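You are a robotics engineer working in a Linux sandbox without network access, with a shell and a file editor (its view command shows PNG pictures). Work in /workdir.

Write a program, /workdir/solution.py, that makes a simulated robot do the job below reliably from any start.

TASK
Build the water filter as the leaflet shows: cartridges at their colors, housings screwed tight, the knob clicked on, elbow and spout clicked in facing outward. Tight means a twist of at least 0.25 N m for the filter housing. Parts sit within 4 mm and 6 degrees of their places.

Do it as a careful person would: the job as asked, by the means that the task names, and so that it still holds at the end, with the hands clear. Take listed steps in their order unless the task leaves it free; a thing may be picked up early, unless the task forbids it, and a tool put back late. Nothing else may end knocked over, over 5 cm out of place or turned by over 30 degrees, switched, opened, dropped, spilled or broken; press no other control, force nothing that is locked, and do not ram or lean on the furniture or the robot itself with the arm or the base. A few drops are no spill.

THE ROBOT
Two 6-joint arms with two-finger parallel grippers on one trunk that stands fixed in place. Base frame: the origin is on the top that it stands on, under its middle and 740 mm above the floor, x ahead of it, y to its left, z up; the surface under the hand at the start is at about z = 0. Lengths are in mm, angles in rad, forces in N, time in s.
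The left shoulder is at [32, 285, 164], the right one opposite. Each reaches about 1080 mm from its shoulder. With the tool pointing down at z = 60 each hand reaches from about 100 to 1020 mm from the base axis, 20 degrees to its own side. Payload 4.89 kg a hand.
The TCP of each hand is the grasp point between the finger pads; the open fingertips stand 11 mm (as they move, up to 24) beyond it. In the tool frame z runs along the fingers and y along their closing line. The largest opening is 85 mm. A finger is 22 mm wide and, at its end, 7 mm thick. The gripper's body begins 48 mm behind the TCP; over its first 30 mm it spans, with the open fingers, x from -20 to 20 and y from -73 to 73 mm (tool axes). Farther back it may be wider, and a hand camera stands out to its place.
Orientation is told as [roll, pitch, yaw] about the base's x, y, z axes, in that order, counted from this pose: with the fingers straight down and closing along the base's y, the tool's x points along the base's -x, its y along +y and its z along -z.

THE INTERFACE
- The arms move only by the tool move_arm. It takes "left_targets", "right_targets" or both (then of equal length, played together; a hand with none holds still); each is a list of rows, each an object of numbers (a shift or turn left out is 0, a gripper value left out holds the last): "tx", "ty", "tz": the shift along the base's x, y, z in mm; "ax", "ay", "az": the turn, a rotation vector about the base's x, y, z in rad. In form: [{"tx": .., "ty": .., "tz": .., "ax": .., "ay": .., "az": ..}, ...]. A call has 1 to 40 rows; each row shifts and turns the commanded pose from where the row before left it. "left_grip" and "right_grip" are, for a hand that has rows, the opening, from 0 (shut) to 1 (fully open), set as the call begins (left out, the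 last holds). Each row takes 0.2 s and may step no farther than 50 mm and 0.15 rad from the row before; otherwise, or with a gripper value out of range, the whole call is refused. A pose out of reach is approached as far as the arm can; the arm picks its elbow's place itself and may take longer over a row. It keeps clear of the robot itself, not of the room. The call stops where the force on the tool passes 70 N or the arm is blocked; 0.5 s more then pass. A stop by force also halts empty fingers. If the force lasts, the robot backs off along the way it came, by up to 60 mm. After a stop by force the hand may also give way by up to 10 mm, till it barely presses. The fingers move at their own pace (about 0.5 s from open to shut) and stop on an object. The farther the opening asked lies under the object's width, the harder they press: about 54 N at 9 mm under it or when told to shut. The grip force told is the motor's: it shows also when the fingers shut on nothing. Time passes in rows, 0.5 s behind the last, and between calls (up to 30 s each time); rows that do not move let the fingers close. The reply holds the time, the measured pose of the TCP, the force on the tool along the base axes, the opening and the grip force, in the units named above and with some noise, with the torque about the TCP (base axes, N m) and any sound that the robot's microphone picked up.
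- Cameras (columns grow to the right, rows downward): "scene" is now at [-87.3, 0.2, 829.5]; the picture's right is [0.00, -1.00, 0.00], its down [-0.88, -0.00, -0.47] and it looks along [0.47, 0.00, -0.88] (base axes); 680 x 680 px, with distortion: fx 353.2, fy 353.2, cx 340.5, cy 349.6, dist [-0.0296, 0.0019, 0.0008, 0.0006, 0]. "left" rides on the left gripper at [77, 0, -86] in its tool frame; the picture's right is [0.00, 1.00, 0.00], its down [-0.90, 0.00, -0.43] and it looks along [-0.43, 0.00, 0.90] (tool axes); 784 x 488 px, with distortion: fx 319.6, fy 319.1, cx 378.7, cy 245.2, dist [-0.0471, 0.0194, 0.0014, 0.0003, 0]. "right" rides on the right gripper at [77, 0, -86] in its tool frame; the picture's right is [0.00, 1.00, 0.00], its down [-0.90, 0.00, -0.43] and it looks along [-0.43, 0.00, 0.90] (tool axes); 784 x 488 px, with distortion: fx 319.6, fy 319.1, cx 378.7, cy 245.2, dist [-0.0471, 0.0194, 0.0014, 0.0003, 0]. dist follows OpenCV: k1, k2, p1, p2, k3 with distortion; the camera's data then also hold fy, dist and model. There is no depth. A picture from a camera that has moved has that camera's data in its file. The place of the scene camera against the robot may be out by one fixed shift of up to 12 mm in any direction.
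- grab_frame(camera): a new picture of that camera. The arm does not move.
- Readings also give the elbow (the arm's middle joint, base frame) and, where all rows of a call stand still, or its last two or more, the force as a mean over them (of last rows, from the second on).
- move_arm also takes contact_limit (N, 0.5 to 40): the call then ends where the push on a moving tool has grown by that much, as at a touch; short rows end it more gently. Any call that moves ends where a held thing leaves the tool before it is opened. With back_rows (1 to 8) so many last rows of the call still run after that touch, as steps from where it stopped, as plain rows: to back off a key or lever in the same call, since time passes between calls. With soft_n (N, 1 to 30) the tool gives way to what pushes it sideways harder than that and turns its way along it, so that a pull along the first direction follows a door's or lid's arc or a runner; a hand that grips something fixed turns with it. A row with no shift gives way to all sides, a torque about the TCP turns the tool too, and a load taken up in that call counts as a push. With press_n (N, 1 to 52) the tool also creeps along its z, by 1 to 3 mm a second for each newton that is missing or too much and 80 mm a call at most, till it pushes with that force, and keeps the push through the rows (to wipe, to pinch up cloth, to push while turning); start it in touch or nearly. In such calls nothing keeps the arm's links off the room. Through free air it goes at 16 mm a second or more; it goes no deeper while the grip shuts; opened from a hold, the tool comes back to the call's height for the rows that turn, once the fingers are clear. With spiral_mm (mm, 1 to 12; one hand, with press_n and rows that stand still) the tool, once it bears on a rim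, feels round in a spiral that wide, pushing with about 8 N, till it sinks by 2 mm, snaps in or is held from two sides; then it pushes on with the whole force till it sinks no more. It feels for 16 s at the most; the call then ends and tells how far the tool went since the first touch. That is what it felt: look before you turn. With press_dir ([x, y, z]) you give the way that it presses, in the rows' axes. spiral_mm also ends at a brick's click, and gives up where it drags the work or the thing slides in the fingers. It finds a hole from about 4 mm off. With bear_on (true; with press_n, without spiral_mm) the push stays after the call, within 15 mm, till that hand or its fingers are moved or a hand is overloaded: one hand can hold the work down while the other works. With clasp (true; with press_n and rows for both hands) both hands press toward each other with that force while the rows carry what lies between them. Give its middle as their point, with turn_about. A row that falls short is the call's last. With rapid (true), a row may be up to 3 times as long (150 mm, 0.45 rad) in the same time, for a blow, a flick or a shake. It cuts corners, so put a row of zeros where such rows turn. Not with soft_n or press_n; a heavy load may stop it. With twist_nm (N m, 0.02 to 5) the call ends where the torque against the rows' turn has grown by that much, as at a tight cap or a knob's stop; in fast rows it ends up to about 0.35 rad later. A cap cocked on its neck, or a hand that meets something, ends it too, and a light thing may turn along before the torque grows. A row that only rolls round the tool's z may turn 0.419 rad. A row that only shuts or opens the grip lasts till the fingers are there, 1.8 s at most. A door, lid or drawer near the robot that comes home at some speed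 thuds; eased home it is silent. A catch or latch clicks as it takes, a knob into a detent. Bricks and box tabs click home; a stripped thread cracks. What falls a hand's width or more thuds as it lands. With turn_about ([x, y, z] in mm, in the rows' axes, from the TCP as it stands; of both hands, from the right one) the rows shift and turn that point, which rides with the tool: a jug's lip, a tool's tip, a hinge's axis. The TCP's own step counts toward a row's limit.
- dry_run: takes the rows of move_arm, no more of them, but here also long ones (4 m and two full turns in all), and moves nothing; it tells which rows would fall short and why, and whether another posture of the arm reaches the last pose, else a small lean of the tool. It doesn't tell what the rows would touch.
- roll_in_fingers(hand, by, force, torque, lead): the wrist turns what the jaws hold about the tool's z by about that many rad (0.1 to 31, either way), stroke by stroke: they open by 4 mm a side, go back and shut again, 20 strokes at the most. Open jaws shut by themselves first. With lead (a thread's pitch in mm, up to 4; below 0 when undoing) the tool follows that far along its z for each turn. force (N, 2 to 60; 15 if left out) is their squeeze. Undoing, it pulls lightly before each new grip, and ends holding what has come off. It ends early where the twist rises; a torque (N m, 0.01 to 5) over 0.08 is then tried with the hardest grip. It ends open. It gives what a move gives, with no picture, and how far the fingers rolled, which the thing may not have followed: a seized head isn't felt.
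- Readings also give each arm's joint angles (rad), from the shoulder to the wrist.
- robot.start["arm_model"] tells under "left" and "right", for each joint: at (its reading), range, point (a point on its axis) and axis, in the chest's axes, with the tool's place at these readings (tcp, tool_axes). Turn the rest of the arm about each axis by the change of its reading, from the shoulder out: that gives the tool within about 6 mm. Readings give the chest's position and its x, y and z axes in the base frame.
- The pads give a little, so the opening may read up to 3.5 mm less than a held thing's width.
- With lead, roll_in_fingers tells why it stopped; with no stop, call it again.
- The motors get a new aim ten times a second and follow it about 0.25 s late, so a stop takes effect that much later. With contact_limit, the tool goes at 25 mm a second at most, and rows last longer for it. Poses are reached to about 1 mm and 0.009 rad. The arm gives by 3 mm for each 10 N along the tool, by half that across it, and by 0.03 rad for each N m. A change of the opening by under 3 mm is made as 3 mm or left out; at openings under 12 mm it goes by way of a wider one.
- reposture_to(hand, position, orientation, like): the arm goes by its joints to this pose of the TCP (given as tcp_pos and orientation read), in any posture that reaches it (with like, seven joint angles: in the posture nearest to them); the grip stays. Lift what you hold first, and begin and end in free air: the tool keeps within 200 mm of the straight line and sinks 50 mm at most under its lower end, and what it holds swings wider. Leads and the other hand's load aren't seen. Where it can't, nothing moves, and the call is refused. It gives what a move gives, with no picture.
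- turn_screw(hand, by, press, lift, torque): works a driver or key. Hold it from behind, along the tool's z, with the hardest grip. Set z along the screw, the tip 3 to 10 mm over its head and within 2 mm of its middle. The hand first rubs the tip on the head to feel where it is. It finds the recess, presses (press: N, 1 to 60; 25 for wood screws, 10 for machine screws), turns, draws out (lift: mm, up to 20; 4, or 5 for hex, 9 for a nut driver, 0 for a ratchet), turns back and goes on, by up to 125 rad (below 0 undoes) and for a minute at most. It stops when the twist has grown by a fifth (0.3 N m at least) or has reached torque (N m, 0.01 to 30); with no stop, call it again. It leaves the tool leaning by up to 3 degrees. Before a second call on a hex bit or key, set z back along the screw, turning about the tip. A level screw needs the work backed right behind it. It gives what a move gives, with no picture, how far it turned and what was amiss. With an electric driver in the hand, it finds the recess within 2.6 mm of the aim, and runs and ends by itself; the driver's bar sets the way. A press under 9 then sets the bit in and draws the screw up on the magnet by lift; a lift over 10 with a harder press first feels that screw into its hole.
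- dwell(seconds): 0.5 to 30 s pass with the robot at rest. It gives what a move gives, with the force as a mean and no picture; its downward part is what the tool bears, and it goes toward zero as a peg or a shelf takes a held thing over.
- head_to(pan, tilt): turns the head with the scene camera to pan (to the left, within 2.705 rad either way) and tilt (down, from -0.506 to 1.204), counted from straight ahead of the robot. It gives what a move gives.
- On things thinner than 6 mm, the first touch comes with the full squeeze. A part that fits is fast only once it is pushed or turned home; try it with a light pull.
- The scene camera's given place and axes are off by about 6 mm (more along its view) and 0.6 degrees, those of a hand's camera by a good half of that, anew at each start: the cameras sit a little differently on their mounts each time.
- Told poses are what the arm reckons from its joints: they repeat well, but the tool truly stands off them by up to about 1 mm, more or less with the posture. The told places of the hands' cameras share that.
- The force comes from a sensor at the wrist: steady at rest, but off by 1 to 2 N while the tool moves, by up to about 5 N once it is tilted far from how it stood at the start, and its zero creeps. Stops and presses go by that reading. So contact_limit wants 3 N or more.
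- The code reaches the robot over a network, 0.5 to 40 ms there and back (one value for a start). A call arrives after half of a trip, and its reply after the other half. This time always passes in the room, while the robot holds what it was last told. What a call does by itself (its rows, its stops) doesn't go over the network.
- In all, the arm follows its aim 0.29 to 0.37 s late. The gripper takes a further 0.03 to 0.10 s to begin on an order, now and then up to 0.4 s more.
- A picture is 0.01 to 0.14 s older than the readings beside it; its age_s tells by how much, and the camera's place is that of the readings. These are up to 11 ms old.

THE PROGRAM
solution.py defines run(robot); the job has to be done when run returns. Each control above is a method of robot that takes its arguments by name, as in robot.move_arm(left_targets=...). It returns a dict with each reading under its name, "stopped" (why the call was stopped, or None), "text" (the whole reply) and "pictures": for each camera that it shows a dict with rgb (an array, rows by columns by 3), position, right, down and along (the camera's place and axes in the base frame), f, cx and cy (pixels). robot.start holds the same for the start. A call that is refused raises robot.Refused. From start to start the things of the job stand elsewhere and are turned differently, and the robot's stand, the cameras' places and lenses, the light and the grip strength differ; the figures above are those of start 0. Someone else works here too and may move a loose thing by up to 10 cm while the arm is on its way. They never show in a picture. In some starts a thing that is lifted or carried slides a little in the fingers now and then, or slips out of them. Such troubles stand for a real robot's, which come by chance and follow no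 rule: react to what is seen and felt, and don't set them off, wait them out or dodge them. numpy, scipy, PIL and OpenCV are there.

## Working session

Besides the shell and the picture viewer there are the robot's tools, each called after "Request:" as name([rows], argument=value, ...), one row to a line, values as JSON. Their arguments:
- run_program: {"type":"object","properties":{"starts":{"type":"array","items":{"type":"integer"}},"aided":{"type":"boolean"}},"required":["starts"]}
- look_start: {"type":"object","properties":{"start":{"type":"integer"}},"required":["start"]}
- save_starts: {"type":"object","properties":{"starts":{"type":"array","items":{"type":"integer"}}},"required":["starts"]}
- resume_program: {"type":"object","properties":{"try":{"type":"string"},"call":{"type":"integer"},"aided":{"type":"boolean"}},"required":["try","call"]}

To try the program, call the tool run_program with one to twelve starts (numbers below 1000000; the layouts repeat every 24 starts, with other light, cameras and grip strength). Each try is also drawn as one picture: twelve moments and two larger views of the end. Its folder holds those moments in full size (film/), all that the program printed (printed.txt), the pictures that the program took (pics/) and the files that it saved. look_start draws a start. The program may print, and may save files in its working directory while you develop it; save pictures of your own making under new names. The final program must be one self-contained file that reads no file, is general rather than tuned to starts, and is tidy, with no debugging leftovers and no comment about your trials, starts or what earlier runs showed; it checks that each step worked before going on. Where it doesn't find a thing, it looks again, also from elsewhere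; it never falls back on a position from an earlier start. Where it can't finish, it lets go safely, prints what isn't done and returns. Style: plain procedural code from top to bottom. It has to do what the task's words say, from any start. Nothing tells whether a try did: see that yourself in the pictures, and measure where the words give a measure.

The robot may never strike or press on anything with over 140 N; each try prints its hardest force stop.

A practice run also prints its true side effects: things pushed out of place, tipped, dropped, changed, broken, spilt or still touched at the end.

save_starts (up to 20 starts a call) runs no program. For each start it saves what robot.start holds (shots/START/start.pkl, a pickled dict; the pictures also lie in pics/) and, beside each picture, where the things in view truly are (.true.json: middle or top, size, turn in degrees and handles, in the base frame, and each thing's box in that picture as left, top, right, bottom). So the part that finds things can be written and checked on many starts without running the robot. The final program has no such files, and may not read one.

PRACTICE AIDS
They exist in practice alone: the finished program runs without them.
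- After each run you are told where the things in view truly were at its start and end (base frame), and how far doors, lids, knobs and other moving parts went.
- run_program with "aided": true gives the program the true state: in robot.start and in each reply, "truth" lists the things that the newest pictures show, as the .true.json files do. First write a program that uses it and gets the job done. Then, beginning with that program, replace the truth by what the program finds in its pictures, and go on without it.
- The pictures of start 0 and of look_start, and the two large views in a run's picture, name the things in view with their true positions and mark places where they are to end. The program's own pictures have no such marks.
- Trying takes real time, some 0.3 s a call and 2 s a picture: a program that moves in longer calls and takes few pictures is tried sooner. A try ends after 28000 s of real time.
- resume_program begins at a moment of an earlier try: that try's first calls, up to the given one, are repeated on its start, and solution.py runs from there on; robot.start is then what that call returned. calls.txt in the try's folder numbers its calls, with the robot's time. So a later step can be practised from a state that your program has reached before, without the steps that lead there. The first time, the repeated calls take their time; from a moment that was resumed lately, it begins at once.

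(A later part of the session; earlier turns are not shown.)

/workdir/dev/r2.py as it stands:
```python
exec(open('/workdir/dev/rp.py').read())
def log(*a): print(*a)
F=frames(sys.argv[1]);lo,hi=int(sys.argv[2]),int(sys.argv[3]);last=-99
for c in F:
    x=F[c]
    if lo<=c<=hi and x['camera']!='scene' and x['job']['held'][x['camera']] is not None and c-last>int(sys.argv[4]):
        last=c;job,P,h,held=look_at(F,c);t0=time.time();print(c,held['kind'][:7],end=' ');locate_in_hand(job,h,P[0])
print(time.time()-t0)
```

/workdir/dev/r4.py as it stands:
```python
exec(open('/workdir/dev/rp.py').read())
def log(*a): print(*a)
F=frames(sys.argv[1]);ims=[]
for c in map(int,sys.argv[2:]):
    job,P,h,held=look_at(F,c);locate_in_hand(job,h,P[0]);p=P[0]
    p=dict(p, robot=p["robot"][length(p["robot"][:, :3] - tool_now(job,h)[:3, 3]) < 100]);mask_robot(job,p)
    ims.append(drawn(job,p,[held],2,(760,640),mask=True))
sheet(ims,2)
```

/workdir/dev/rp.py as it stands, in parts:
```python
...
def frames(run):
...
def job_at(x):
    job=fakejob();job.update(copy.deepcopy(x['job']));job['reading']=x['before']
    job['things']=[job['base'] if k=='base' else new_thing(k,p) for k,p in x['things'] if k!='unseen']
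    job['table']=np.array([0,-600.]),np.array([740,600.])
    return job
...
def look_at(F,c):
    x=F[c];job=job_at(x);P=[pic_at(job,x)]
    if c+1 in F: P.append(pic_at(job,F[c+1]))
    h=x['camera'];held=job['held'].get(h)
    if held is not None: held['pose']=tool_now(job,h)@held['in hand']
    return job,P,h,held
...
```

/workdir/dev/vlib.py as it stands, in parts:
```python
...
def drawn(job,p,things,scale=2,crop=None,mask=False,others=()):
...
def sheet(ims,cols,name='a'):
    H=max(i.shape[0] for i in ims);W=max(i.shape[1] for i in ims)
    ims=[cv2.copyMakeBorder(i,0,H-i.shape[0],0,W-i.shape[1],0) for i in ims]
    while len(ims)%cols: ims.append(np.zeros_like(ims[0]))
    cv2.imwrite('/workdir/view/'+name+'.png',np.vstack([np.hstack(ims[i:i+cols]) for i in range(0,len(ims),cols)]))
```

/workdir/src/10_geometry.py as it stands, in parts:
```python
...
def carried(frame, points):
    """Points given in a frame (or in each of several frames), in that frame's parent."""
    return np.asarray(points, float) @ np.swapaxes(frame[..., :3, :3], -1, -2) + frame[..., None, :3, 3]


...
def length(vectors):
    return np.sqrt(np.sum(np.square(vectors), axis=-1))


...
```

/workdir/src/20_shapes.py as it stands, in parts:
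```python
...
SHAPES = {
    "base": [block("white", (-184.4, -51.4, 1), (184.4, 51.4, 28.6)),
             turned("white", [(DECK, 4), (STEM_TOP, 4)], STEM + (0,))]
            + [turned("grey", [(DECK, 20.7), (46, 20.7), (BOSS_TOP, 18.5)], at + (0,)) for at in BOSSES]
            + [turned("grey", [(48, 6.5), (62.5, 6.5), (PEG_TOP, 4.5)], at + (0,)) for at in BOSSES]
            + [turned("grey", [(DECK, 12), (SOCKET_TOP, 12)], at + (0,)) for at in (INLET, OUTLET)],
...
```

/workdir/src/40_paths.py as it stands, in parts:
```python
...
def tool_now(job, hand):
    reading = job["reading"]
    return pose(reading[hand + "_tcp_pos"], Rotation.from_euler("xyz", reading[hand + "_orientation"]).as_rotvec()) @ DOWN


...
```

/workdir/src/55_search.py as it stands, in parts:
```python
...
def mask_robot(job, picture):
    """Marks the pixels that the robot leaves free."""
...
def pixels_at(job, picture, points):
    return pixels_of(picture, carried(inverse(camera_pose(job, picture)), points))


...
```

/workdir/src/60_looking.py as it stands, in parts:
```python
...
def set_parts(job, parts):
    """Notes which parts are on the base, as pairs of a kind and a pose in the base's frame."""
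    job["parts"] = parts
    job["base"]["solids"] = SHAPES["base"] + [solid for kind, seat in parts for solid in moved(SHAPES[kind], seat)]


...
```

View /workdir/view/a.png

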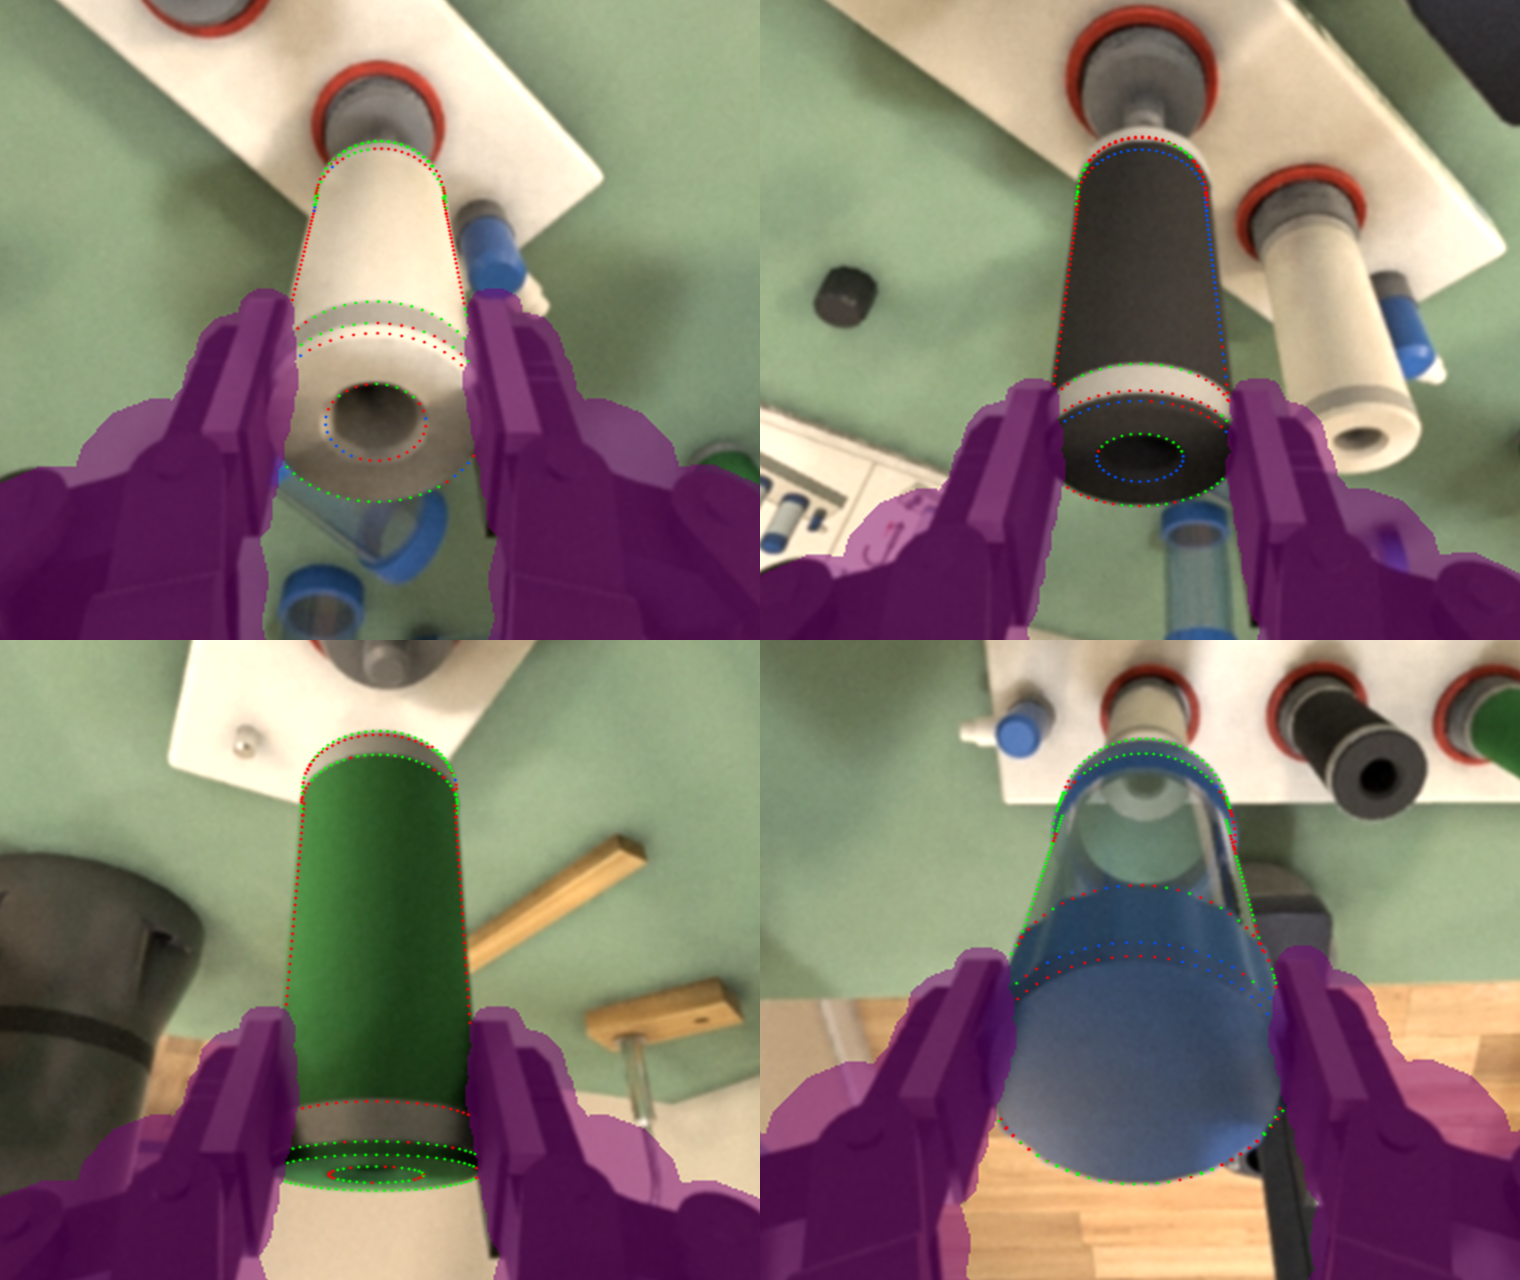

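```bash
cd /workdir; python3 - <<'E'
s=open('dev/rp.py').read()
s=s.replace("    job['table']=","    set_parts(job,job['parts'])\n    for u in job['held'].values():\n        if u: u['solids']=SHAPES[u['kind']]\n    job['table']=")
open('dev/rp.py','w').write(s)
E
OMP_NUM_THREADS=1 python3 dev/r2.py 036 300 540 8;OMP_NUM_THREADS=1 python3 dev/r4.py 036 313 350 525 866
```

```text
313 white c   held [0.22 0.64] [ 0.79 -0.58  0.11  0.01  0.49  4.7 ] [ 1.91 -0.71  1.66 -0.06 -0.29 -0.82]
325 white c   held [0.61 0.64] [ 0.29 -0.45  0.08 -0.23 -0.3   4.98] [ 0.04 -0.49  0.57 -0.29 -0.2   3.61]
350 black c   held [0.35 0.73] [ 0.38 -0.6  -0.03 -0.48  0.06 -1.79] [ 5.21 -0.83 16.17  1.8   0.01  4.32]
361 black c   held [0.28 0.77] [-0.13 -0.09  0.1  -0.22  0.32 -0.9 ] [ 6.6  -0.85 -2.15 -1.21 -8.2  -1.78]
372 black c   held [0.32 0.74] [-0.08 -0.1   0.03 -0.79  0.19 -1.65] [ 6.48 -0.84 -2.07 -1.41 -8.51 -1.82]
385 black c   held [0.28 0.74] [ 0.1   0.2   0.16  0.08  0.2  -0.14] [ 6.65  0.27 -1.9   1.76 -8.55  5.1 ]
398 black c   held [0.31 0.73] [ 0.17 -0.54  0.14 -0.98  0.17 -2.06] [ 6.68 -1.34 -1.96 -1.71 -8.5  -2.66]
409 black c   held [0.31 0.73] [ 0.11 -0.4   0.1  -0.53  0.14 -1.43] [ 6.64 -1.21 -1.99 -1.25 -8.56 -1.77]
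420 black c   held [0.32 0.75] [0.11 0.02 0.11 1.19 0.02 1.88] [ 6.48 -0.77 -1.85  0.5  -8.64  2.18]
434 black c   held [0.31 0.72] [ 0.04 -0.06  0.05 -0.65  0.27 -1.56] [ 6.36 -0.26 -1.93  1.21 -8.3   4.  ]
448 black c   held [0.32 0.74] [-0.03 -0.05  0.03 -0.52  0.21 -1.32] [ 6.45 -0.94 -2.21 -1.04 -8.43 -0.55]
466 black c   held [0.28 0.38] [ 0.06 -0.54  0.03 -1.78  0.19 -3.13] [ 4.73 -1.47  0.28 -1.05 -9.93 -1.57]
498 black c   held [0.68 0.7 ] [-0.02 -1.03  0.   -0.19 -0.25  0.22] [-0.85 -1.05  1.42 -0.16  0.01  0.38]
525 green c   held [0.55 0.69] [ 0.43 -0.65  0.48 -4.32  0.12 -6.54] [ 0.57 -0.88  0.36 -0.52  0.13 -1.08]
0.43309879302978516
  held [0.22 0.64] [ 0.79 -0.58  0.11  0.01  0.49  4.7 ] [ 1.91 -0.71  1.66 -0.06 -0.29 -0.82]
  held [0.35 0.73] [ 0.38 -0.6  -0.03 -0.48  0.06 -1.79] [ 5.21 -0.83 16.17  1.8   0.01  4.32]
  held [0.55 0.69] [ 0.43 -0.65  0.48 -4.32  0.12 -6.54] [ 0.57 -0.88  0.36 -0.52  0.13 -1.08]
  held [0.46 0.48] [ 0.59 -0.7   0.56 -0.    0.06  4.71] [-2.61 -1.18  3.34 -0.13  9.23 -0.03]
```

View /workdir/view/a.png

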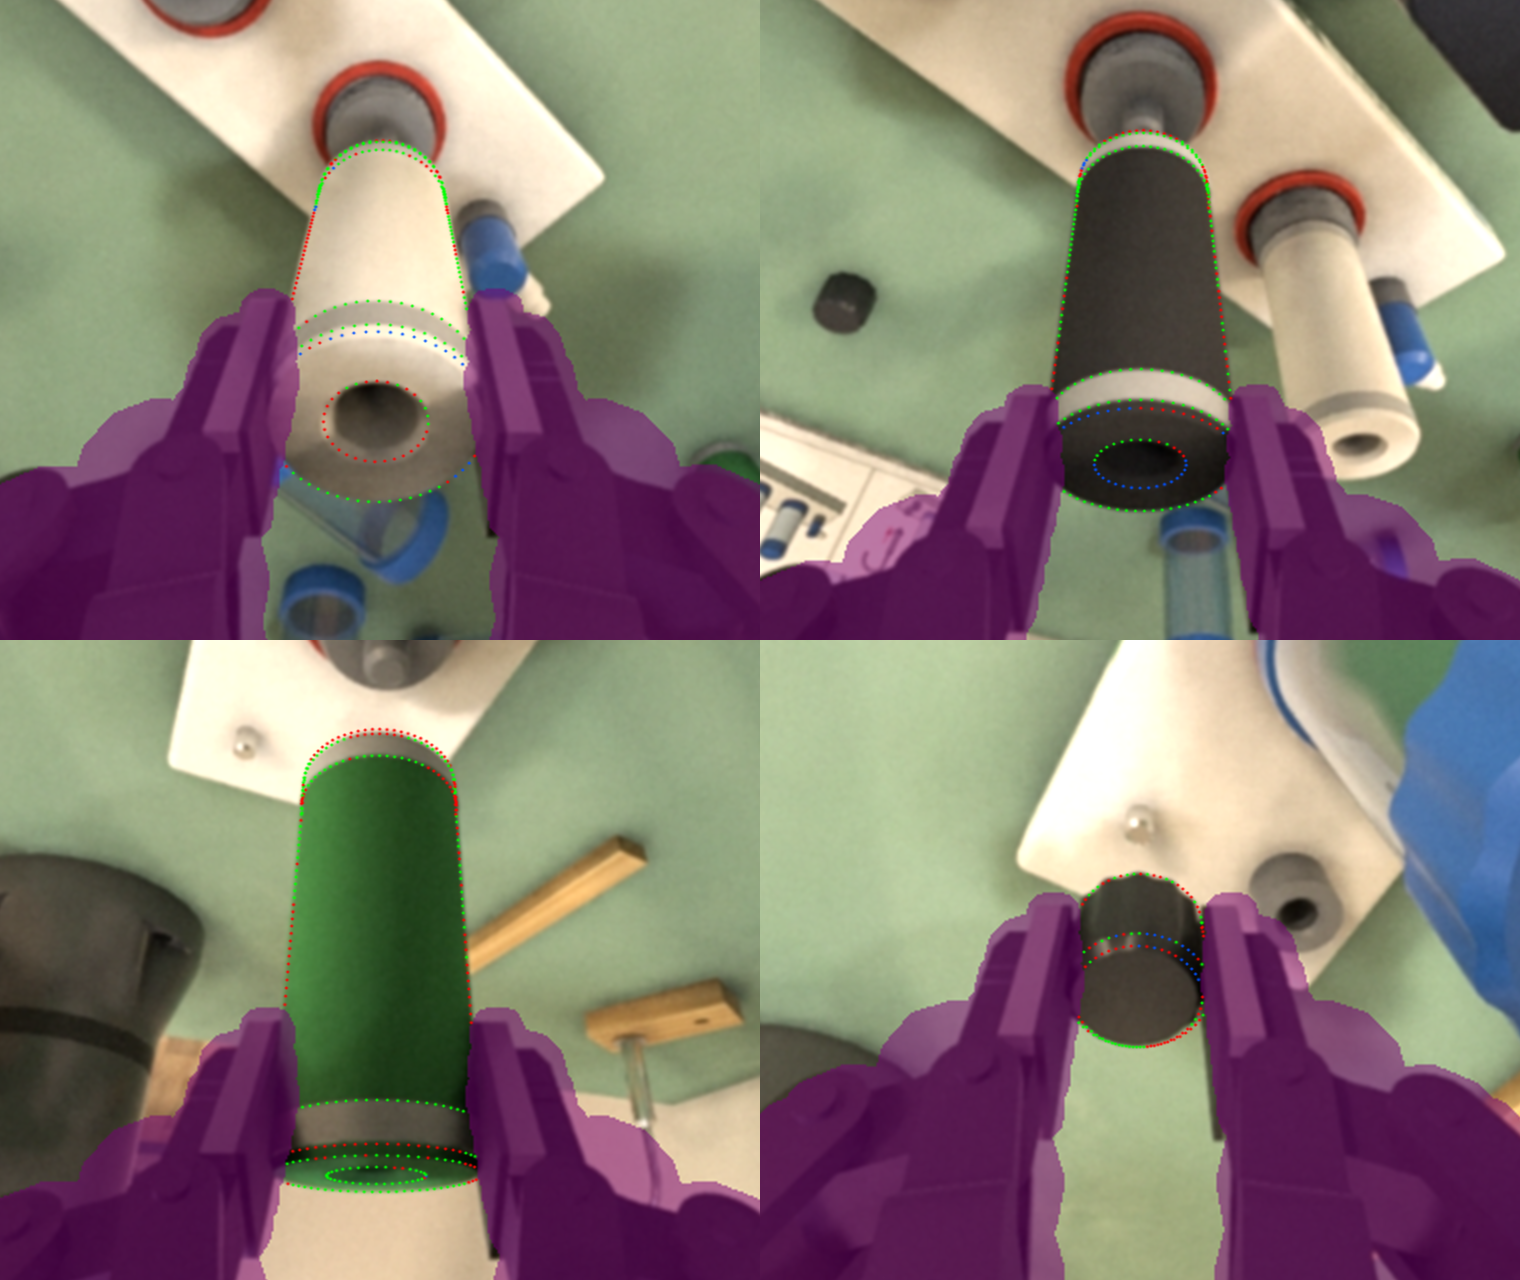

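Request:
run_program(starts=[0,4,7,2], aided=true)

```text
start 0: the program ran to its end; ended at 1480 s after 692 calls; force stops 0; side effects: none; picture: runs/039_start0/film.png
truly, at the start (base frame, mm): water filter base middle [177.0, -10.0, 33.0], turned 89.0 degrees; seal ring middle [281.0, -266.0, 15.0], turned -80.0 degrees; white filter cartridge middle [358.0, 122.0, 45.0], turned 51.0 degrees; seal ring middle [296.0, -349.0, 15.0], turned -80.0 degrees; black filter cartridge middle [404.0, 474.0, 45.0], turned -133.0 degrees; seal ring middle [311.0, -432.0, 15.0], turned -80.0 degrees; green filter cartridge middle [172.0, 278.0, 45.0], turned 60.0 degrees; filter housing middle [364.0, 258.0, 28.0], turned 39.0 degrees; filter housing middle [272.0, 393.0, 28.0], turned 173.0 degrees; filter housing middle [604.0, 307.0, 28.0], turned -35.0 degrees; inlet elbow middle [432.0, -217.0, 9.0], turned -32.0 degrees; flow knob middle [354.0, -124.0, 11.0], turned -126.0 degrees; filter spout middle [533.0, -439.0, 10.0], turned -20.0 degrees; water filter leaflet middle [594.0, 10.0, 133.0], turned -87.0 degrees; spout holder middle [457.0, -389.0, 11.0], turned -79.0 degrees
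truly, at the end (base frame, mm): water filter base middle [178.0, -9.0, 33.0], turned 89.0 degrees; white filter cartridge middle [176.0, -108.0, 95.0], turned 113.0 degrees; seal ring middle [178.0, -18.0, 32.0], turned -112.0 degrees; black filter cartridge middle [178.0, -19.0, 95.0], turned -6.0 degrees; green filter cartridge middle [179.0, 71.0, 95.0], turned 68.0 degrees; filter housing middle [178.0, -19.0, 92.0], turned 52.0 degrees; filter housing middle [180.0, 71.0, 92.0], turned 73.0 degrees; filter housing middle [176.0, -109.0, 92.0], turned -48.0 degrees; inlet elbow middle [175.0, -180.0, 55.0], turned 88.0 degrees; flow knob middle [207.0, 142.0, 41.0], turned 120.0 degrees; filter spout middle [157.0, 172.0, 113.0], turned 89.0 degrees
The filter is built.

start 4: the program ran to its end; ended at 1862 s after 858 calls; force stops 0; side effects: none; picture: runs/039_start4/film.png
truly, at the start (base frame, mm): water filter base middle [318.0, -22.0, 33.0], turned 46.0 degrees; seal ring middle [190.0, -253.0, 15.0], turned -87.0 degrees; white filter cartridge middle [150.0, 189.0, 45.0], turned -122.0 degrees; seal ring middle [194.0, -337.0, 15.0], turned -87.0 degrees; black filter cartridge middle [207.0, 352.0, 45.0], turned 124.0 degrees; green filter cartridge middle [185.0, 259.0, 45.0], turned 57.0 degrees; filter housing middle [418.0, 239.0, 28.0], turned 116.0 degrees; filter housing middle [387.0, 423.0, 28.0], turned 45.0 degrees; filter housing middle [562.0, 332.0, 28.0], turned 36.0 degrees; inlet elbow middle [342.0, -250.0, 9.0], turned 54.0 degrees; flow knob middle [310.0, -345.0, 11.0], turned -13.0 degrees; filter spout middle [585.0, -439.0, 10.0], turned 87.0 degrees; water filter leaflet middle [635.0,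 -31.0, 133.0], turned -92.0 degrees; spout holder middle [447.0, -345.0, 11.0], turned -90.0 degrees
truly, at the end (base frame, mm): water filter base middle [317.0, -20.0, 33.0], turned 46.0 degrees; white filter cartridge middle [247.0, -92.0, 95.0], turned -140.0 degrees; black filter cartridge middle [309.0, -27.0, 95.0], turned -144.0 degrees; green filter cartridge middle [372.0, 38.0, 95.0], turned -65.0 degrees; filter housing middle [310.0, -27.0, 92.0], turned 69.0 degrees; filter housing middle [247.0, -92.0, 92.0], turned 132.0 degrees; filter housing middle [372.0, 37.0, 92.0], turned 42.0 degrees; inlet elbow middle [198.0, -143.0, 55.0], turned 46.0 degrees; flow knob middle [441.0, 71.0, 41.0], turned 16.0 degrees; filter spout middle [425.0, 126.0, 113.0], turned 47.0 degrees
Trouble: the spout does not go into its place. Looking again.
Trouble: the spout does not go into its place. Looking again.
The filter is built.

start 7: the program ran to its end; ended at 1628 s after 752 calls; force stops 0; side effects: none; picture: runs/039_start7/film.png
truly, at the start (base frame, mm): water filter base middle [313.0, -71.0, 33.0], turned 4.0 degrees; seal ring middle [275.0, -350.0, 15.0], turned -96.0 degrees; white filter cartridge middle [177.0, 60.0, 45.0], turned -118.0 degrees; black filter cartridge middle [119.0, 194.0, 45.0], turned -172.0 degrees; green filter cartridge middle [237.0, 213.0, 45.0], turned 14.0 degrees; filter housing middle [320.0, 113.0, 28.0], turned 34.0 degrees; filter housing middle [357.0, 242.0, 28.0], turned -133.0 degrees; filter housing middle [452.0, 95.0, 28.0], turned -70.0 degrees; inlet elbow middle [551.0, -365.0, 9.0], turned 62.0 degrees; flow knob middle [453.0, -268.0, 11.0], turned -66.0 degrees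; filter spout middle [603.0, -487.0, 10.0], turned -26.0 degrees; water filter leaflet middle [634.0, -91.0, 133.0], turned -89.0 degrees; spout holder middle [447.0, -445.0, 11.0], turned -90.0 degrees
truly, at the end (base frame, mm): water filter base middle [314.0, -70.0, 33.0], turned 4.0 degrees; white filter cartridge middle [214.0, -77.0, 95.0], turned 113.0 degrees; black filter cartridge middle [305.0, -71.0, 95.0], turned -21.0 degrees; green filter cartridge middle [395.0, -64.0, 95.0], turned -176.0 degrees; filter housing middle [394.0, -65.0, 92.0], turned -16.0 degrees; filter housing middle [304.0, -71.0, 92.0], turned -80.0 degrees; filter housing middle [215.0, -77.0, 92.0], turned 30.0 degrees; inlet elbow middle [144.0, -82.0, 55.0], turned 6.0 degrees; flow knob middle [468.0, -86.0, 41.0], turned -111.0 degrees; filter spout middle [493.0, -35.0, 113.0], turned 2.0 degrees
Trouble: the right arm was stopped on its way. Looking again.
Trouble: the spout does not go into its place. Looking again.
The filter is built.

start 2: the program ran to its end; ended at 1495 s after 665 calls; force stops 0; side effects: none; picture: runs/039_start2/film.png
truly, at the start (base frame, mm): water filter base middle [316.0, 82.0, 33.0], turned -48.0 degrees; seal ring middle [178.0, -195.0, 15.0], turned -67.0 degrees; seal ring middle [211.0, -273.0, 15.0], turned -67.0 degrees; seal ring middle [244.0, -350.0, 15.0], turned -67.0 degrees; green filter cartridge middle [297.0, 487.0, 45.0], turned 95.0 degrees; filter housing middle [344.0, 357.0, 57.0], turned -63.0 degrees; filter housing middle [476.0, 509.0, 28.0], turned 177.0 degrees; filter housing middle [479.0, 339.0, 28.0], turned -11.0 degrees; inlet elbow middle [430.0, -142.0, 9.0],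 turned 87.0 degrees; flow knob middle [341.0, -228.0, 11.0], turned 8.0 degrees; filter spout middle [432.0, -405.0, 10.0], turned -46.0 degrees; spout holder middle [447.0, -245.0, 11.0], turned -90.0 degrees; water filter leaflet middle [627.0, 50.0, 133.0], turned -94.0 degrees
truly, at the end (base frame, mm): water filter base middle [314.0, 84.0, 33.0], turned -48.0 degrees; white filter cartridge middle [248.0, 158.0, 95.0], turned -154.0 degrees; black filter cartridge middle [307.0, 91.0, 95.0], turned 36.0 degrees; green filter cartridge middle [368.0, 24.0, 95.0], turned -158.0 degrees; filter housing middle [247.0, 158.0, 92.0], turned -110.0 degrees; filter housing middle [308.0, 91.0, 92.0], turned 21.0 degrees; filter housing middle [368.0, 24.0, 92.0], turned -85.0 degrees; inlet elbow middle [200.0, 211.0, 55.0], turned -50.0 degrees; flow knob middle [397.0, -47.0, 41.0], turned -63.0 degrees; filter spout middle [453.0, -34.0, 113.0], turned -47.0 degrees
Trouble: the right arm was stopped on a straight way. Looking again.
The filter is built.
```

```bash
cd /workdir; tail -5 view/mon.txt; sort -k2 -n view/mon.txt | tail -1; for s in 0 4 7 2; do echo "#### $s"; grep -E "== step|TROUBLE|shift|survey|press|foot|facing" runs/039_start$s/log.txt | cut -c1-420; done
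```

```text
19:54:11 562 0.26 0.33 0.32 3/133 6510
19:55:11 527 0.31 0.33 0.32 2/132 6516
19:56:11 504 0.20 0.30 0.31 2/130 6522
19:57:11 327 0.22 0.27 0.30 2/127 6529
19:58:11 323 0.08 0.22 0.28 2/126 6648
19:17:10 1257 2.18 0.69 0.25 6/146 6246
#### 0
  33 survey []
  33 shift housing -inf
  49 shift housing -inf
  65 shift spout -inf
  82 == step 0 elbow 227.7
 165 facing -165.6 -164
 174 facing 0.8 0
 180 press 20 False 32.56 [-2.5, -1.8, 18.9]
 181 press 35 True 31.26 [-6.0, -7.0, 33.7]
 185 == step 1 ring 386.5
 216 == step 2 ring 437.1
 257 == step 3 ring 492.4
 286 == step 4 white cartridge 532.9
 304 == step 5 black cartridge 570.9
 327 == step 6 green cartridge 609.3
 345 == step 7 housing 648.2
 419 housing foot 34.51
 433 == step 8 housing 869.5
 506 housing foot 34.51
 521 == step 9 housing 1088.2
 599 housing foot 34.51
 614 == step 10 knob 1324.6
 639 press 20 True 29.84 [-2.4, -5.5, 20.9]
 643 == step 11 spout 1383.6
 669 facing 134.6 136
 679 facing 0.6 0
 686 press 20 False 36.03 [-0.3, 0.3, 18.4]
 687 press 35 True 33.13 [-5.1, 5.1, 33.0]
#### 4
  33 survey []
  33 shift spout -inf
  51 == step 0 elbow 147.7
  73 facing 16.3 18
  83 facing 0.2 0
  89 press 20 False 32.56 [-1.2, -4.2, 20.0]
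  90 press 35 False 32.26 [-2.3, -4.3, 33.4]
  91 press 50 True 31.56 [-7.3, -10.3, 52.4]
  95 == step 1 ring 229.7
 139 == step 2 ring 302.9
 163 == step 3 ring 338.3
 191 == step 4 white cartridge 383.3
 215 == step 5 black cartridge 419.6
 233 == step 6 green cartridge 457.1
 256 == step 7 housing 497.8
 334 housing foot 34.41
 348 == step 8 housing 718.5
 424 housing foot 34.41
 437 == step 9 housing 939.8
 517 housing foot 34.41
 533 == step 10 knob 1172.4
 561 press 20 False 31.04 [-2.3, -1.5, 20.0]
 562 press 35 True 30.04 [-7.9, -7.1, 35.0]
 566 == step 11 spout 1234.7
 625 TROUBLE the spout does not go into its place 3
 648 survey []
 648 == step 11 spout 1411.0
 726 TROUBLE the spout does not go into its place 0.0
 749 survey []
 749 == step 11 spout 1632.0
 834 facing 14.7 13
 843 facing 0.0 0
 852 press 20 False 35.47 [-3.3, 1.8, 19.5]
 853 press 35 True 32.67 [-8.7, 4.1, 33.3]
#### 7
  33 survey []
  33 == step 0 elbow 75.2
  67 facing 107.0 101
  77 facing 3.5 4
  86 facing -0.5 0
  95 press 20 False 32.26 [-1.5, -1.5, 20.8]
  96 press 35 False 32.46 [-4.0, -4.4, 34.2]
  97 press 50 True 31.26 [-7.0, -10.6, 49.7]
 101 == step 1 ring 220.5
 166 == step 2 ring 315.1
 196 == step 3 ring 362.4
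 212 TROUBLE the right arm was stopped on its way joints allow a turn about the tool's z of: [2.793, -3.316]
 228 survey []
 228 == step 3 ring 430.5
 256 == step 4 white cartridge 498.5
 280 == step 5 black cartridge 537.8
 304 == step 6 green cartridge 577.3
 329 == step 7 housing 625.6
 400 housing foot 34.21
 413 == step 8 housing 839.8
 489 housing foot 34.21
 503 == step 9 housing 1065.0
 581 housing foot 34.11
 595 == step 10 knob 1297.7
 624 press 20 False 30.84 [-1.6, 0.1, 19.5]
 625 press 35 True 29.64 [-7.8, -1.4, 35.1]
 629 == step 11 spout 1361.9
 693 TROUBLE the spout does not go into its place 2
 716 survey []
 716 == step 11 spout 1534.4
 739 facing 1.1 1
 746 press 20 False 35.23 [-1.1, 0.8, 19.9]
 747 press 35 True 30.13 [-4.1, 3.8, 32.0]
#### 2
  33 survey []
  33 shift elbow 4.834698758382229
  48 == step 0 elbow 149.9
  71 facing 1.7 0
  78 press 20 False 32.76 [-0.8, -3.5, 18.3]
  79 press 35 False 32.46 [-2.1, -6.6, 35.0]
  80 press 50 True 31.56 [-4.1, -14.6, 49.4]
  82 TROUBLE the right arm was stopped on a straight way 3
  98 survey []
  98 == step 0 elbow 253.2
 101 facing 1.7 3
 111 facing 1.3 1
 117 press 20 False 31.36 [-5.5, 3.1, 21.2]
 118 press 35 False 31.26 [-9.5, 5.5, 35.9]
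 119 press 50 False 31.26 [-12.7, 7.8, 50.1]
 123 == step 1 ring 320.0
 166 == step 2 ring 386.5
 193 == step 3 ring 430.1
 240 == step 4 white cartridge 502.9
 262 == step 5 black cartridge 543.2
 283 == step 6 green cartridge 579.0
 301 == step 7 housing 617.6
 369 housing foot 34.21
 384 == step 8 housing 841.6
 462 housing foot 34.41
 476 == step 9 housing 1075.6
 551 housing foot 34.31
 566 == step 10 knob 1301.5
 614 press 20 False 31.04 [-1.0, -0.3, 19.9]
 615 press 35 True 30.04 [-5.1, -6.0, 36.1]
 619 == step 11 spout 1395.1
 643 facing 108.4 111
 652 facing -0.8 0
 659 press 20 False 35.19 [-3.6, -3.0, 21.1]
 660 press 35 True 31.99 [-7.1, -5.6, 33.4]
```

View /workdir/runs/039_start4/film.png

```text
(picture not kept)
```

```bash
cd /workdir; L(){ awk -v a=$2 -v b=$3 '$1>=a && $1<=b' runs/$1/log.txt | grep -v "  base " | cut -c1-170; }; echo S0; L 039_start0 82 165; echo S4; L 039_start4 566 626; echo S7; L 039_start7 629 694
```

```text
S0
  82 == step 0 elbow 227.7
  82 fetch elbow right [ 449.13 -201.35   11.01] lie [-0.84 -0.   -0.54] merit 7.0
  86   locate elbow True 0.81 1909 0.64
  89   feel [ 0.21 -0.34  1.01] [-0.8, -0.5, 0.9] 
  90   closed elbow 40.0 49.4
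  93   held [0.51 0.66 0.63] 1 [0.77 1.7  1.41 2.27 0.22 1.58]
  93   line up [  1.05   1.05 -35.69]
  96   held [0.6  0.64 0.64] 0 [-0.01  0.15  0.22 -0.47 -0.   -0.22]
  96   line up [-1.79  0.34 -0.07]
 101   feel [ 0.4 -0.2  8.9] [0.8, 2.5, 2.3] stopped in row 13 (right hand): the forc
 103   held [0.64 0.65 0.62] 0 [-0.16 -0.25  0.04 -0.27  0.   -0.12]
 103   line up [ 0.46 -0.39  0.09]
 108   feel [ 0.6 -0.1  9.4] [-0.1, 1.1, 2.3] stopped in row 13 (right hand): the forc
 110   held [0.64 0.64 0.6 ] 0 [-0.37 -0.01 -0.07 -0.09  0.02 -0.02]
 110   line up [0.07 1.24 0.12]
 112   feel [0.27 0.06 9.96] [-0.3, 2.0, 0.8] stopped in row 12 (right hand): the forc
 114   held [0.63 0.62 0.63] 0 [ 0.44  0.16  0.12  0.53 -0.02  0.41]
 114   line up [-0.4  -1.53  0.68]
 116   feel [-0.   -0.28  9.42] [0.2, 2.7, 1.8] stopped in row 13 (right hand): the forc
 118   held [0.64 0.65 0.66] 0 [-0.18 -0.08  0.19 -0.91  0.   -0.57]
 118   line up [ 2.75 -1.5  -0.21]
 123   held [0.63 0.65 0.64] 0 [ 0.1   0.12 -0.02  0.16  0.    0.15]
 123   line up [-0.46  0.47  0.46]
 128   feel [ 0.5 -0.4  8.9] [1.6, 2.1, 0.8] stopped in row 13 (right hand): the forc
 130   held [0.6  0.61 0.6 ] 0 [-0.01 -0.41  0.04  0.05 -0.    0.03]
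 130   line up [1.38 1.43 0.9 ]
 133   feel [ 1.56 -0.91  7.18] [1.0, 1.3, 0.4] stopped in row 15 (right hand): the forc
 135   held [0.63 0.6  0.61] 0 [-0.14  0.14 -0.12  0.3   0.04  0.23]
 135   line up [-1.16 -0.27  0.61]
 139   feel [0.91 0.05 9.47] [-0.1, 2.1, 1.7] stopped in row 12 (right hand): the forc
 141   held [0.63 0.62 0.63] 0 [-0.04  0.15  0.14 -0.44  0.03 -0.25]
 141   line up [ 1.04 -2.31  0.01]
 146   held [0.62 0.59 0.63] 0 [-0.19  0.21 -0.09  0.26  0.03  0.16]
 146   line up [ 0.04 -0.14 -0.67]
 151   feel [ 0.8 -0.2  9.7] [-0.8, 2.2, 1.2] stopped in row 13 (right hand): the forc
 153   held [0.56 0.63 0.63] 1 [ 0.4  -0.38 -0.09 -0.35  0.04 -0.27]
 153   line up [2.58 0.9  0.42]
 158   held [0.6  0.62 0.6 ] 0 [-0.14 -0.15  0.15 -0.28  0.02 -0.15]
 158   line up [0.14 0.33 0.8 ]
 160   feel [ 0.93 -0.65 -0.09] [2.0, 1.6, 1.3] 
 165   inspect elbow [0.61 0.59] [-0.19 -0.27 -2.7  -0.01 -0.49  1.22] [-0.66 -0.2  -2.66  0.2   0.61  1.39]
 165 facing -165.6 -164
S4
 566   inspect knob [0.65] [-0.21 -0.06 -0.55 -0.15  0.68 -2.6 ]
 566 == step 11 spout 1234.7
 566 fetch spout right [ 448.02 -220.39   14.7 ] lie [-0.72 -0.   -0.7 ] merit 5.9
 570   locate spout True 0.57 4098 0.38
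 572   feel [ 0.14  0.27 -0.26] [-0.6, 1.1, 0.1] 
 573   closed spout 16.8 50.8
 576   held [0.26 0.41 0.39] 1 [ 0.16  0.61  3.6   0.02 -0.21 -0.11]
 576   line up [ -1.51   0.7  -32.04]
 579   held [0.45 0.44 0.33] 0 [-0.2  -0.12 -0.01 -0.11 -0.11  0.08]
 579   line up [ 0.06 -0.17 -0.31]
 581   feel [0.07 0.26 8.68] [0.8, 1.4, 0.5] stopped in row 17 (right hand): the forc
 583   held [0.51 0.5  0.25] 0 [-0.03 -0.28 -0.16  0.04  0.02 -0.07]
 583   line up [ 1.13 -0.37  0.33]
 586   feel [0.24 0.22 8.92] [0.6, 0.6, 0.1] stopped in row 16 (right hand): the forc
 588   held [0.46 0.46 0.35] 0 [ 0.02  0.24  0.01 -0.01 -0.06 -0.03]
 588   line up [0.73 0.82 0.55]
 591   feel [0.05 0.42 8.88] [-0.1, 0.8, 0.2] stopped in row 16 (right hand): the forc
 593   held [0.45 0.45 0.31] 0 [-0.01  0.08  0.09 -0.05 -0.09  0.  ]
 593   line up [-2.18 -0.02  0.53]
 595   feel [0.08 0.14 8.71] [0.5, 0.4, 0.2] stopped in row 16 (right hand): the forc
 597   held [0.45 0.46 0.31] 0 [ 0.05 -0.09 -0.08 -0.03 -0.02 -0.  ]
 597   line up [ 0.69 -2.2   0.26]
 601   feel [-0.42  0.43  8.73] [0.1, 0.7, 0.4] stopped in row 16 (right hand): the forc
 603   held [0.5  0.51 0.34] 0 [ 0.21 -0.06  0.22 -0.   -0.09 -0.02]
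 603   line up [1.23 1.75 0.67]
 606   feel [-0.06  0.89  8.51] [0.0, 0.2, 0.0] stopped in row 16 (right hand): the forc
 608   held [0.44 0.46 0.34] 0 [ 0.01  0.06 -0.05 -0.05 -0.04  0.  ]
 608   line up [-1.82  1.78  0.24]
 611   held [0.47 0.42 0.37] 0 [ 0.04  0.11 -0.05 -0.08 -0.03  0.04]
 611   line up [ 0.16 -0.2  -0.27]
 613   feel [-0.95  0.5   8.53] [0.1, 0.7, 0.0] stopped in row 16 (right hand): the forc
 615   held [0.44 0.19 0.28] 0 [ 0.03 -0.44 -0.03  0.04 -0.05 -0.03]
 615   line up [-1.43 -1.9   0.32]
 617   feel [0.15 0.09 8.53] [0.1, 0.3, 0.7] stopped in row 16 (right hand): the forc
 619   held [0.47 0.42 0.35] 0 [-0.16  0.19 -0.04 -0.16 -0.07  0.11]
 619   line up [ 1.4  -0.62  0.07]
 624   feel [0.1 0.6 8.4] [-0.1, 0.6, 0.2] stopped in row 16 (right hand): the forc
 625 TROUBLE the spout does not go into its place 3
 626   feel [ 0.3 -0.5 -0.2] [1.3, 0.4, -0.9] 
S7
 629   inspect knob [0.56] [ 0.08 -0.17 -0.28  0.46 -0.04 -3.12]
 629 == step 11 spout 1361.9
 629 fetch spout right [ 611.04 -402.79   14.69] lie [-0.72  0.   -0.7 ] merit 6.4
 633   locate spout True 0.72 4085 0.36
 636   feel [ 0.25 -0.42  0.34] [0.8, -1.0, 0.9] 
 637   closed spout 16.8 58.3
 640   held [0.22 0.4  0.42] 1 [ 0.49 -0.7   4.83 -0.02  0.3  -0.03]
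 640   line up [  0.21   3.9  -30.73]
 642   held [0.39 0.4  0.39] 0 [ 0.22 -0.01  0.13  0.23 -0.02 -0.15]
 642   line up [-0.5   0.15  0.14]
 647   feel [0.4 0.2 8.1] [-0.8, -1.3, 1.4] stopped in row 16 (right hand): the forc
 649   held [0.39 0.42 0.44] 0 [ 0.01  0.3   0.    0.17 -0.   -0.07]
 649   line up [0.51 0.87 0.24]
 652   feel [0.2  0.34 8.1 ] [-1.1, -1.9, 1.5] stopped in row 16 (right hand): the forc
 654   held [0.41 0.42 0.42] 0 [-0.32 -0.09 -0.25 -0.03 -0.07  0.02]
 654   line up [1.04 0.32 0.16]
 659   feel [0.1 0.2 8.2] [-1.5, -1.4, 1.3] stopped in row 15 (right hand): the forc
 661   held [0.42 0.37 0.39] 0 [ 0.21  0.03  0.03  0.09 -0.   -0.08]
 661   line up [-1.2   1.19  0.25]
 664   feel [ 0.37 -0.13  8.51] [-1.2, -1.2, 1.0] stopped in row 15 (right hand): the forc
 666   held [0.41 0.4  0.35] 0 [ 0.07  0.45  0.03  0.06 -0.03  0.  ]
 666   line up [-0.86 -0.81  0.33]
 670   feel [0.06 0.51 8.34] [-0.6, -0.6, 0.8] stopped in row 16 (right hand): the forc
 672   held [0.42 0.42 0.38] 0 [ 0.1  -0.16  0.14 -0.06 -0.11  0.08]
 672   line up [ 1.32 -0.18  0.48]
 675   feel [0.39 0.46 8.45] [-0.3, -0.9, 1.0] stopped in row 16 (right hand): the forc
 677   held [0.41 0.4  0.36] 0 [-0.02  0.16 -0.   -0.02 -0.06 -0.01]
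 677   line up [0.4  2.35 0.51]
 682   feel [0.7 1.  8.1] [-0.2, -0.8, 1.5] stopped in row 16 (right hand): the forc
 684   held [0.43 0.34 0.3 ] 0 [-0.22 -0.29 -0.07  0.04 -0.13  0.05]
 684   line up [-0.9  -0.06  0.07]
 687   feel [0.35 0.6  8.25] [-0.4, -0.7, 1.7] stopped in row 16 (right hand): the forc
 689   held [0.44 0.46 0.42] 0 [ 0.46  0.14  0.23  0.22 -0.    0.2 ]
 689   line up [ 1.18 -1.74  0.43]
 692   feel [0.54 0.21 7.76] [-0.3, -0.6, 1.1] stopped in row 16 (right hand): the forc
 693 TROUBLE the spout does not go into its place 2
 694   feel [-0.1 -0.3  0.4] [-0.1, -0.9, -0.7] 
```

```bash
cd /workdir; grep -A14 TROUBLE runs/039_start7/log.txt | head -24 | cut -c1-300; sed -n '208,214p' runs/039_start7/calls.txt | cut -c1-400; sed -n '79,84p' runs/039_start2/calls.txt | cut -c1-400; ls runs/039_start2
```

```text
 212 TROUBLE the right arm was stopped on its way joints allow a turn about the tool's z of: [2.793, -3.316]
chest position: [-0.0, 0.1, 164.0]
chest axes: [[1.0, 0.0001, 0.0], [-0.0001, 1.0, 0.0], [0.0, 0.0, 1.0]]
head pan, tilt: [-0.295, 0.949]
stopped in row 5 (right hand): the held thing left the tool; the commanded pose is now the measured one
 228 survey []
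 228 == step 3 ring 430.5
 228 fetch ring right [ 358.17 -446.04    0.02] lie [-0. -0. -1.] merit 8.9
 233   base [  0. 346.] [  0. 536.] [-0.06 -0.88  0.01 -0.06 -0.04  1.33]
 233   locate ring True 0.85 1315 0.77
 235   feel [0.4  0.53 3.32] [0.9, 0.0, 1.0] stopped in row 24 (right hand): the forc
 237   closed ring 7.1 60.8
 240   base [673.] [1049.] [-0.41  0.63 -0.26  0.27 -0.7  -1.11]
 240   held [0.73 0.72 0.69] 0 [ 0.49 -0.89  0.13  0.02  0.   -0.  ]
 240   line up [  1.51   0.91 -35.27]
--
 693 TROUBLE the spout does not go into its place 2
right_joint angles: [0.766, 0.632, 0.0, 1.356, 1.37, 2.108, 2.538]
right_elbow: [236.0, -241.0, 507.0]
right joints allow a turn about the tool's z of: [0.524, -5.585]
chest position: [-0.0, 0.1, 164.0]
chest axes: [[1.0, 0.0, 0.0], [0.0, 1.0, 0.0], [0.0, 0.0, 1.0]]
head pan, tilt: [-0.295, 0.949]
 694   feel [-0.1 -0.3  0.4] [-0.1, -0.9, -0.7] 
208 388.2 s move_arm
209 389.2 s move_arm
210 390.3 s move_arm
211 392.1 s move_arm
212 393.8 s move_arm
213 394.8 s move_arm
214 400.5 s move_arm
79 211.1 s move_arm
80 213.8 s move_arm
81 214.7 s move_arm
82 216.4 s move_arm
83 217.5 s move_arm
84 223.1 s move_arm
calls.txt
film
film.png
frames.pkl
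job123.pkl
job166.pkl
job193.pkl
job240.pkl
job262.pkl
job283.pkl
job301.pkl
job33.pkl
job384.pkl
job476.pkl
job48.pkl
job566.pkl
job619.pkl
job82.pkl
job98.pkl
log.txt
pics
printed.txt
solution.py
```

```bash
cd /workdir; cat > dev/t1.py <<'E'
exec(open('/workdir/dev/rp.py').read())
F=frames('039_start4')
for c in 576,834,843:
  for k in range(c-1,c+1):
    if k in F:
        for t in F[k]['truth']:
            if 'spout' in t['name'] or 'base' in t['name'] or 'elbow' in t['name']: print(k,t)
E
python3 dev/t1.py
```

```text
576 {'name': 'water filter base', 'centre': [317.0, -20.0, 33.0], 'size': [370.0, 104.0, 65.0], 'yaw': 46.0, 'tilt': 0, 'foot_top_z': [0.0, 65.0]}
576 {'name': 'inlet elbow', 'centre': [198.0, -143.0, 55.0], 'size': [40.0, 22.0, 45.0], 'yaw': 46.0, 'tilt': 0, 'foot_top_z': [32.0, 77.0]}
576 {'name': 'filter spout', 'centre': [424.0, 128.0, 167.0], 'size': [84.0, 28.0, 161.0], 'yaw': 44.0, 'tilt': 0, 'foot_top_z': [87.0, 248.0]}
834 {'name': 'water filter base', 'centre': [317.0, -20.0, 33.0], 'size': [370.0, 104.0, 65.0], 'yaw': 46.0, 'tilt': 0, 'foot_top_z': [0.0, 65.0]}
834 {'name': 'inlet elbow', 'centre': [198.0, -143.0, 55.0], 'size': [40.0, 22.0, 45.0], 'yaw': 46.0, 'tilt': 0, 'foot_top_z': [32.0, 77.0]}
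834 {'name': 'filter spout', 'centre': [429.0, 120.0, 114.0], 'size': [84.0, 28.0, 161.0], 'yaw': 32.0, 'tilt': 0, 'foot_top_z': [33.0, 195.0]}
843 {'name': 'water filter base', 'centre': [317.0, -20.0, 33.0], 'size': [370.0, 104.0, 65.0], 'yaw': 46.0, 'tilt': 0, 'foot_top_z': [0.0, 65.0]}
843 {'name': 'inlet elbow', 'centre': [198.0, -143.0, 55.0], 'size': [40.0, 22.0, 45.0], 'yaw': 46.0, 'tilt': 0, 'foot_top_z': [32.0, 77.0]}
843 {'name': 'filter spout', 'centre': [424.0, 126.0, 114.0], 'size': [84.0, 28.0, 161.0], 'yaw': 46.0, 'tilt': 0, 'foot_top_z': [33.0, 195.0]}
```

```bash
cd /workdir; OMP_NUM_THREADS=1 python3 - <<'E'
exec(open('/workdir/dev/rp.py').read())
ims=[]
for run,c in ('039_start4',583),('039_start7',649),('039_start0',103),('039_start0',158):
    F=frames(run);job,P,h,held=look_at(F,c);p=P[0]
    p=dict(p, robot=p["robot"][length(p["robot"][:, :3] - tool_now(job,h)[:3, 3]) < 100]);mask_robot(job,p)
    im=drawn(job,p,[held,job['base']],3,others=[held])
    u=(pixels_at(job,p,carried(held['pose'],(0,0,40 if held['kind']=='spout' else 10)))[0]*3).tolist()
    ims.append(cv2.getRectSubPix(im,(760,700),tuple(u)))
sheet(ims,2)
E
```

```text
(no output)
```

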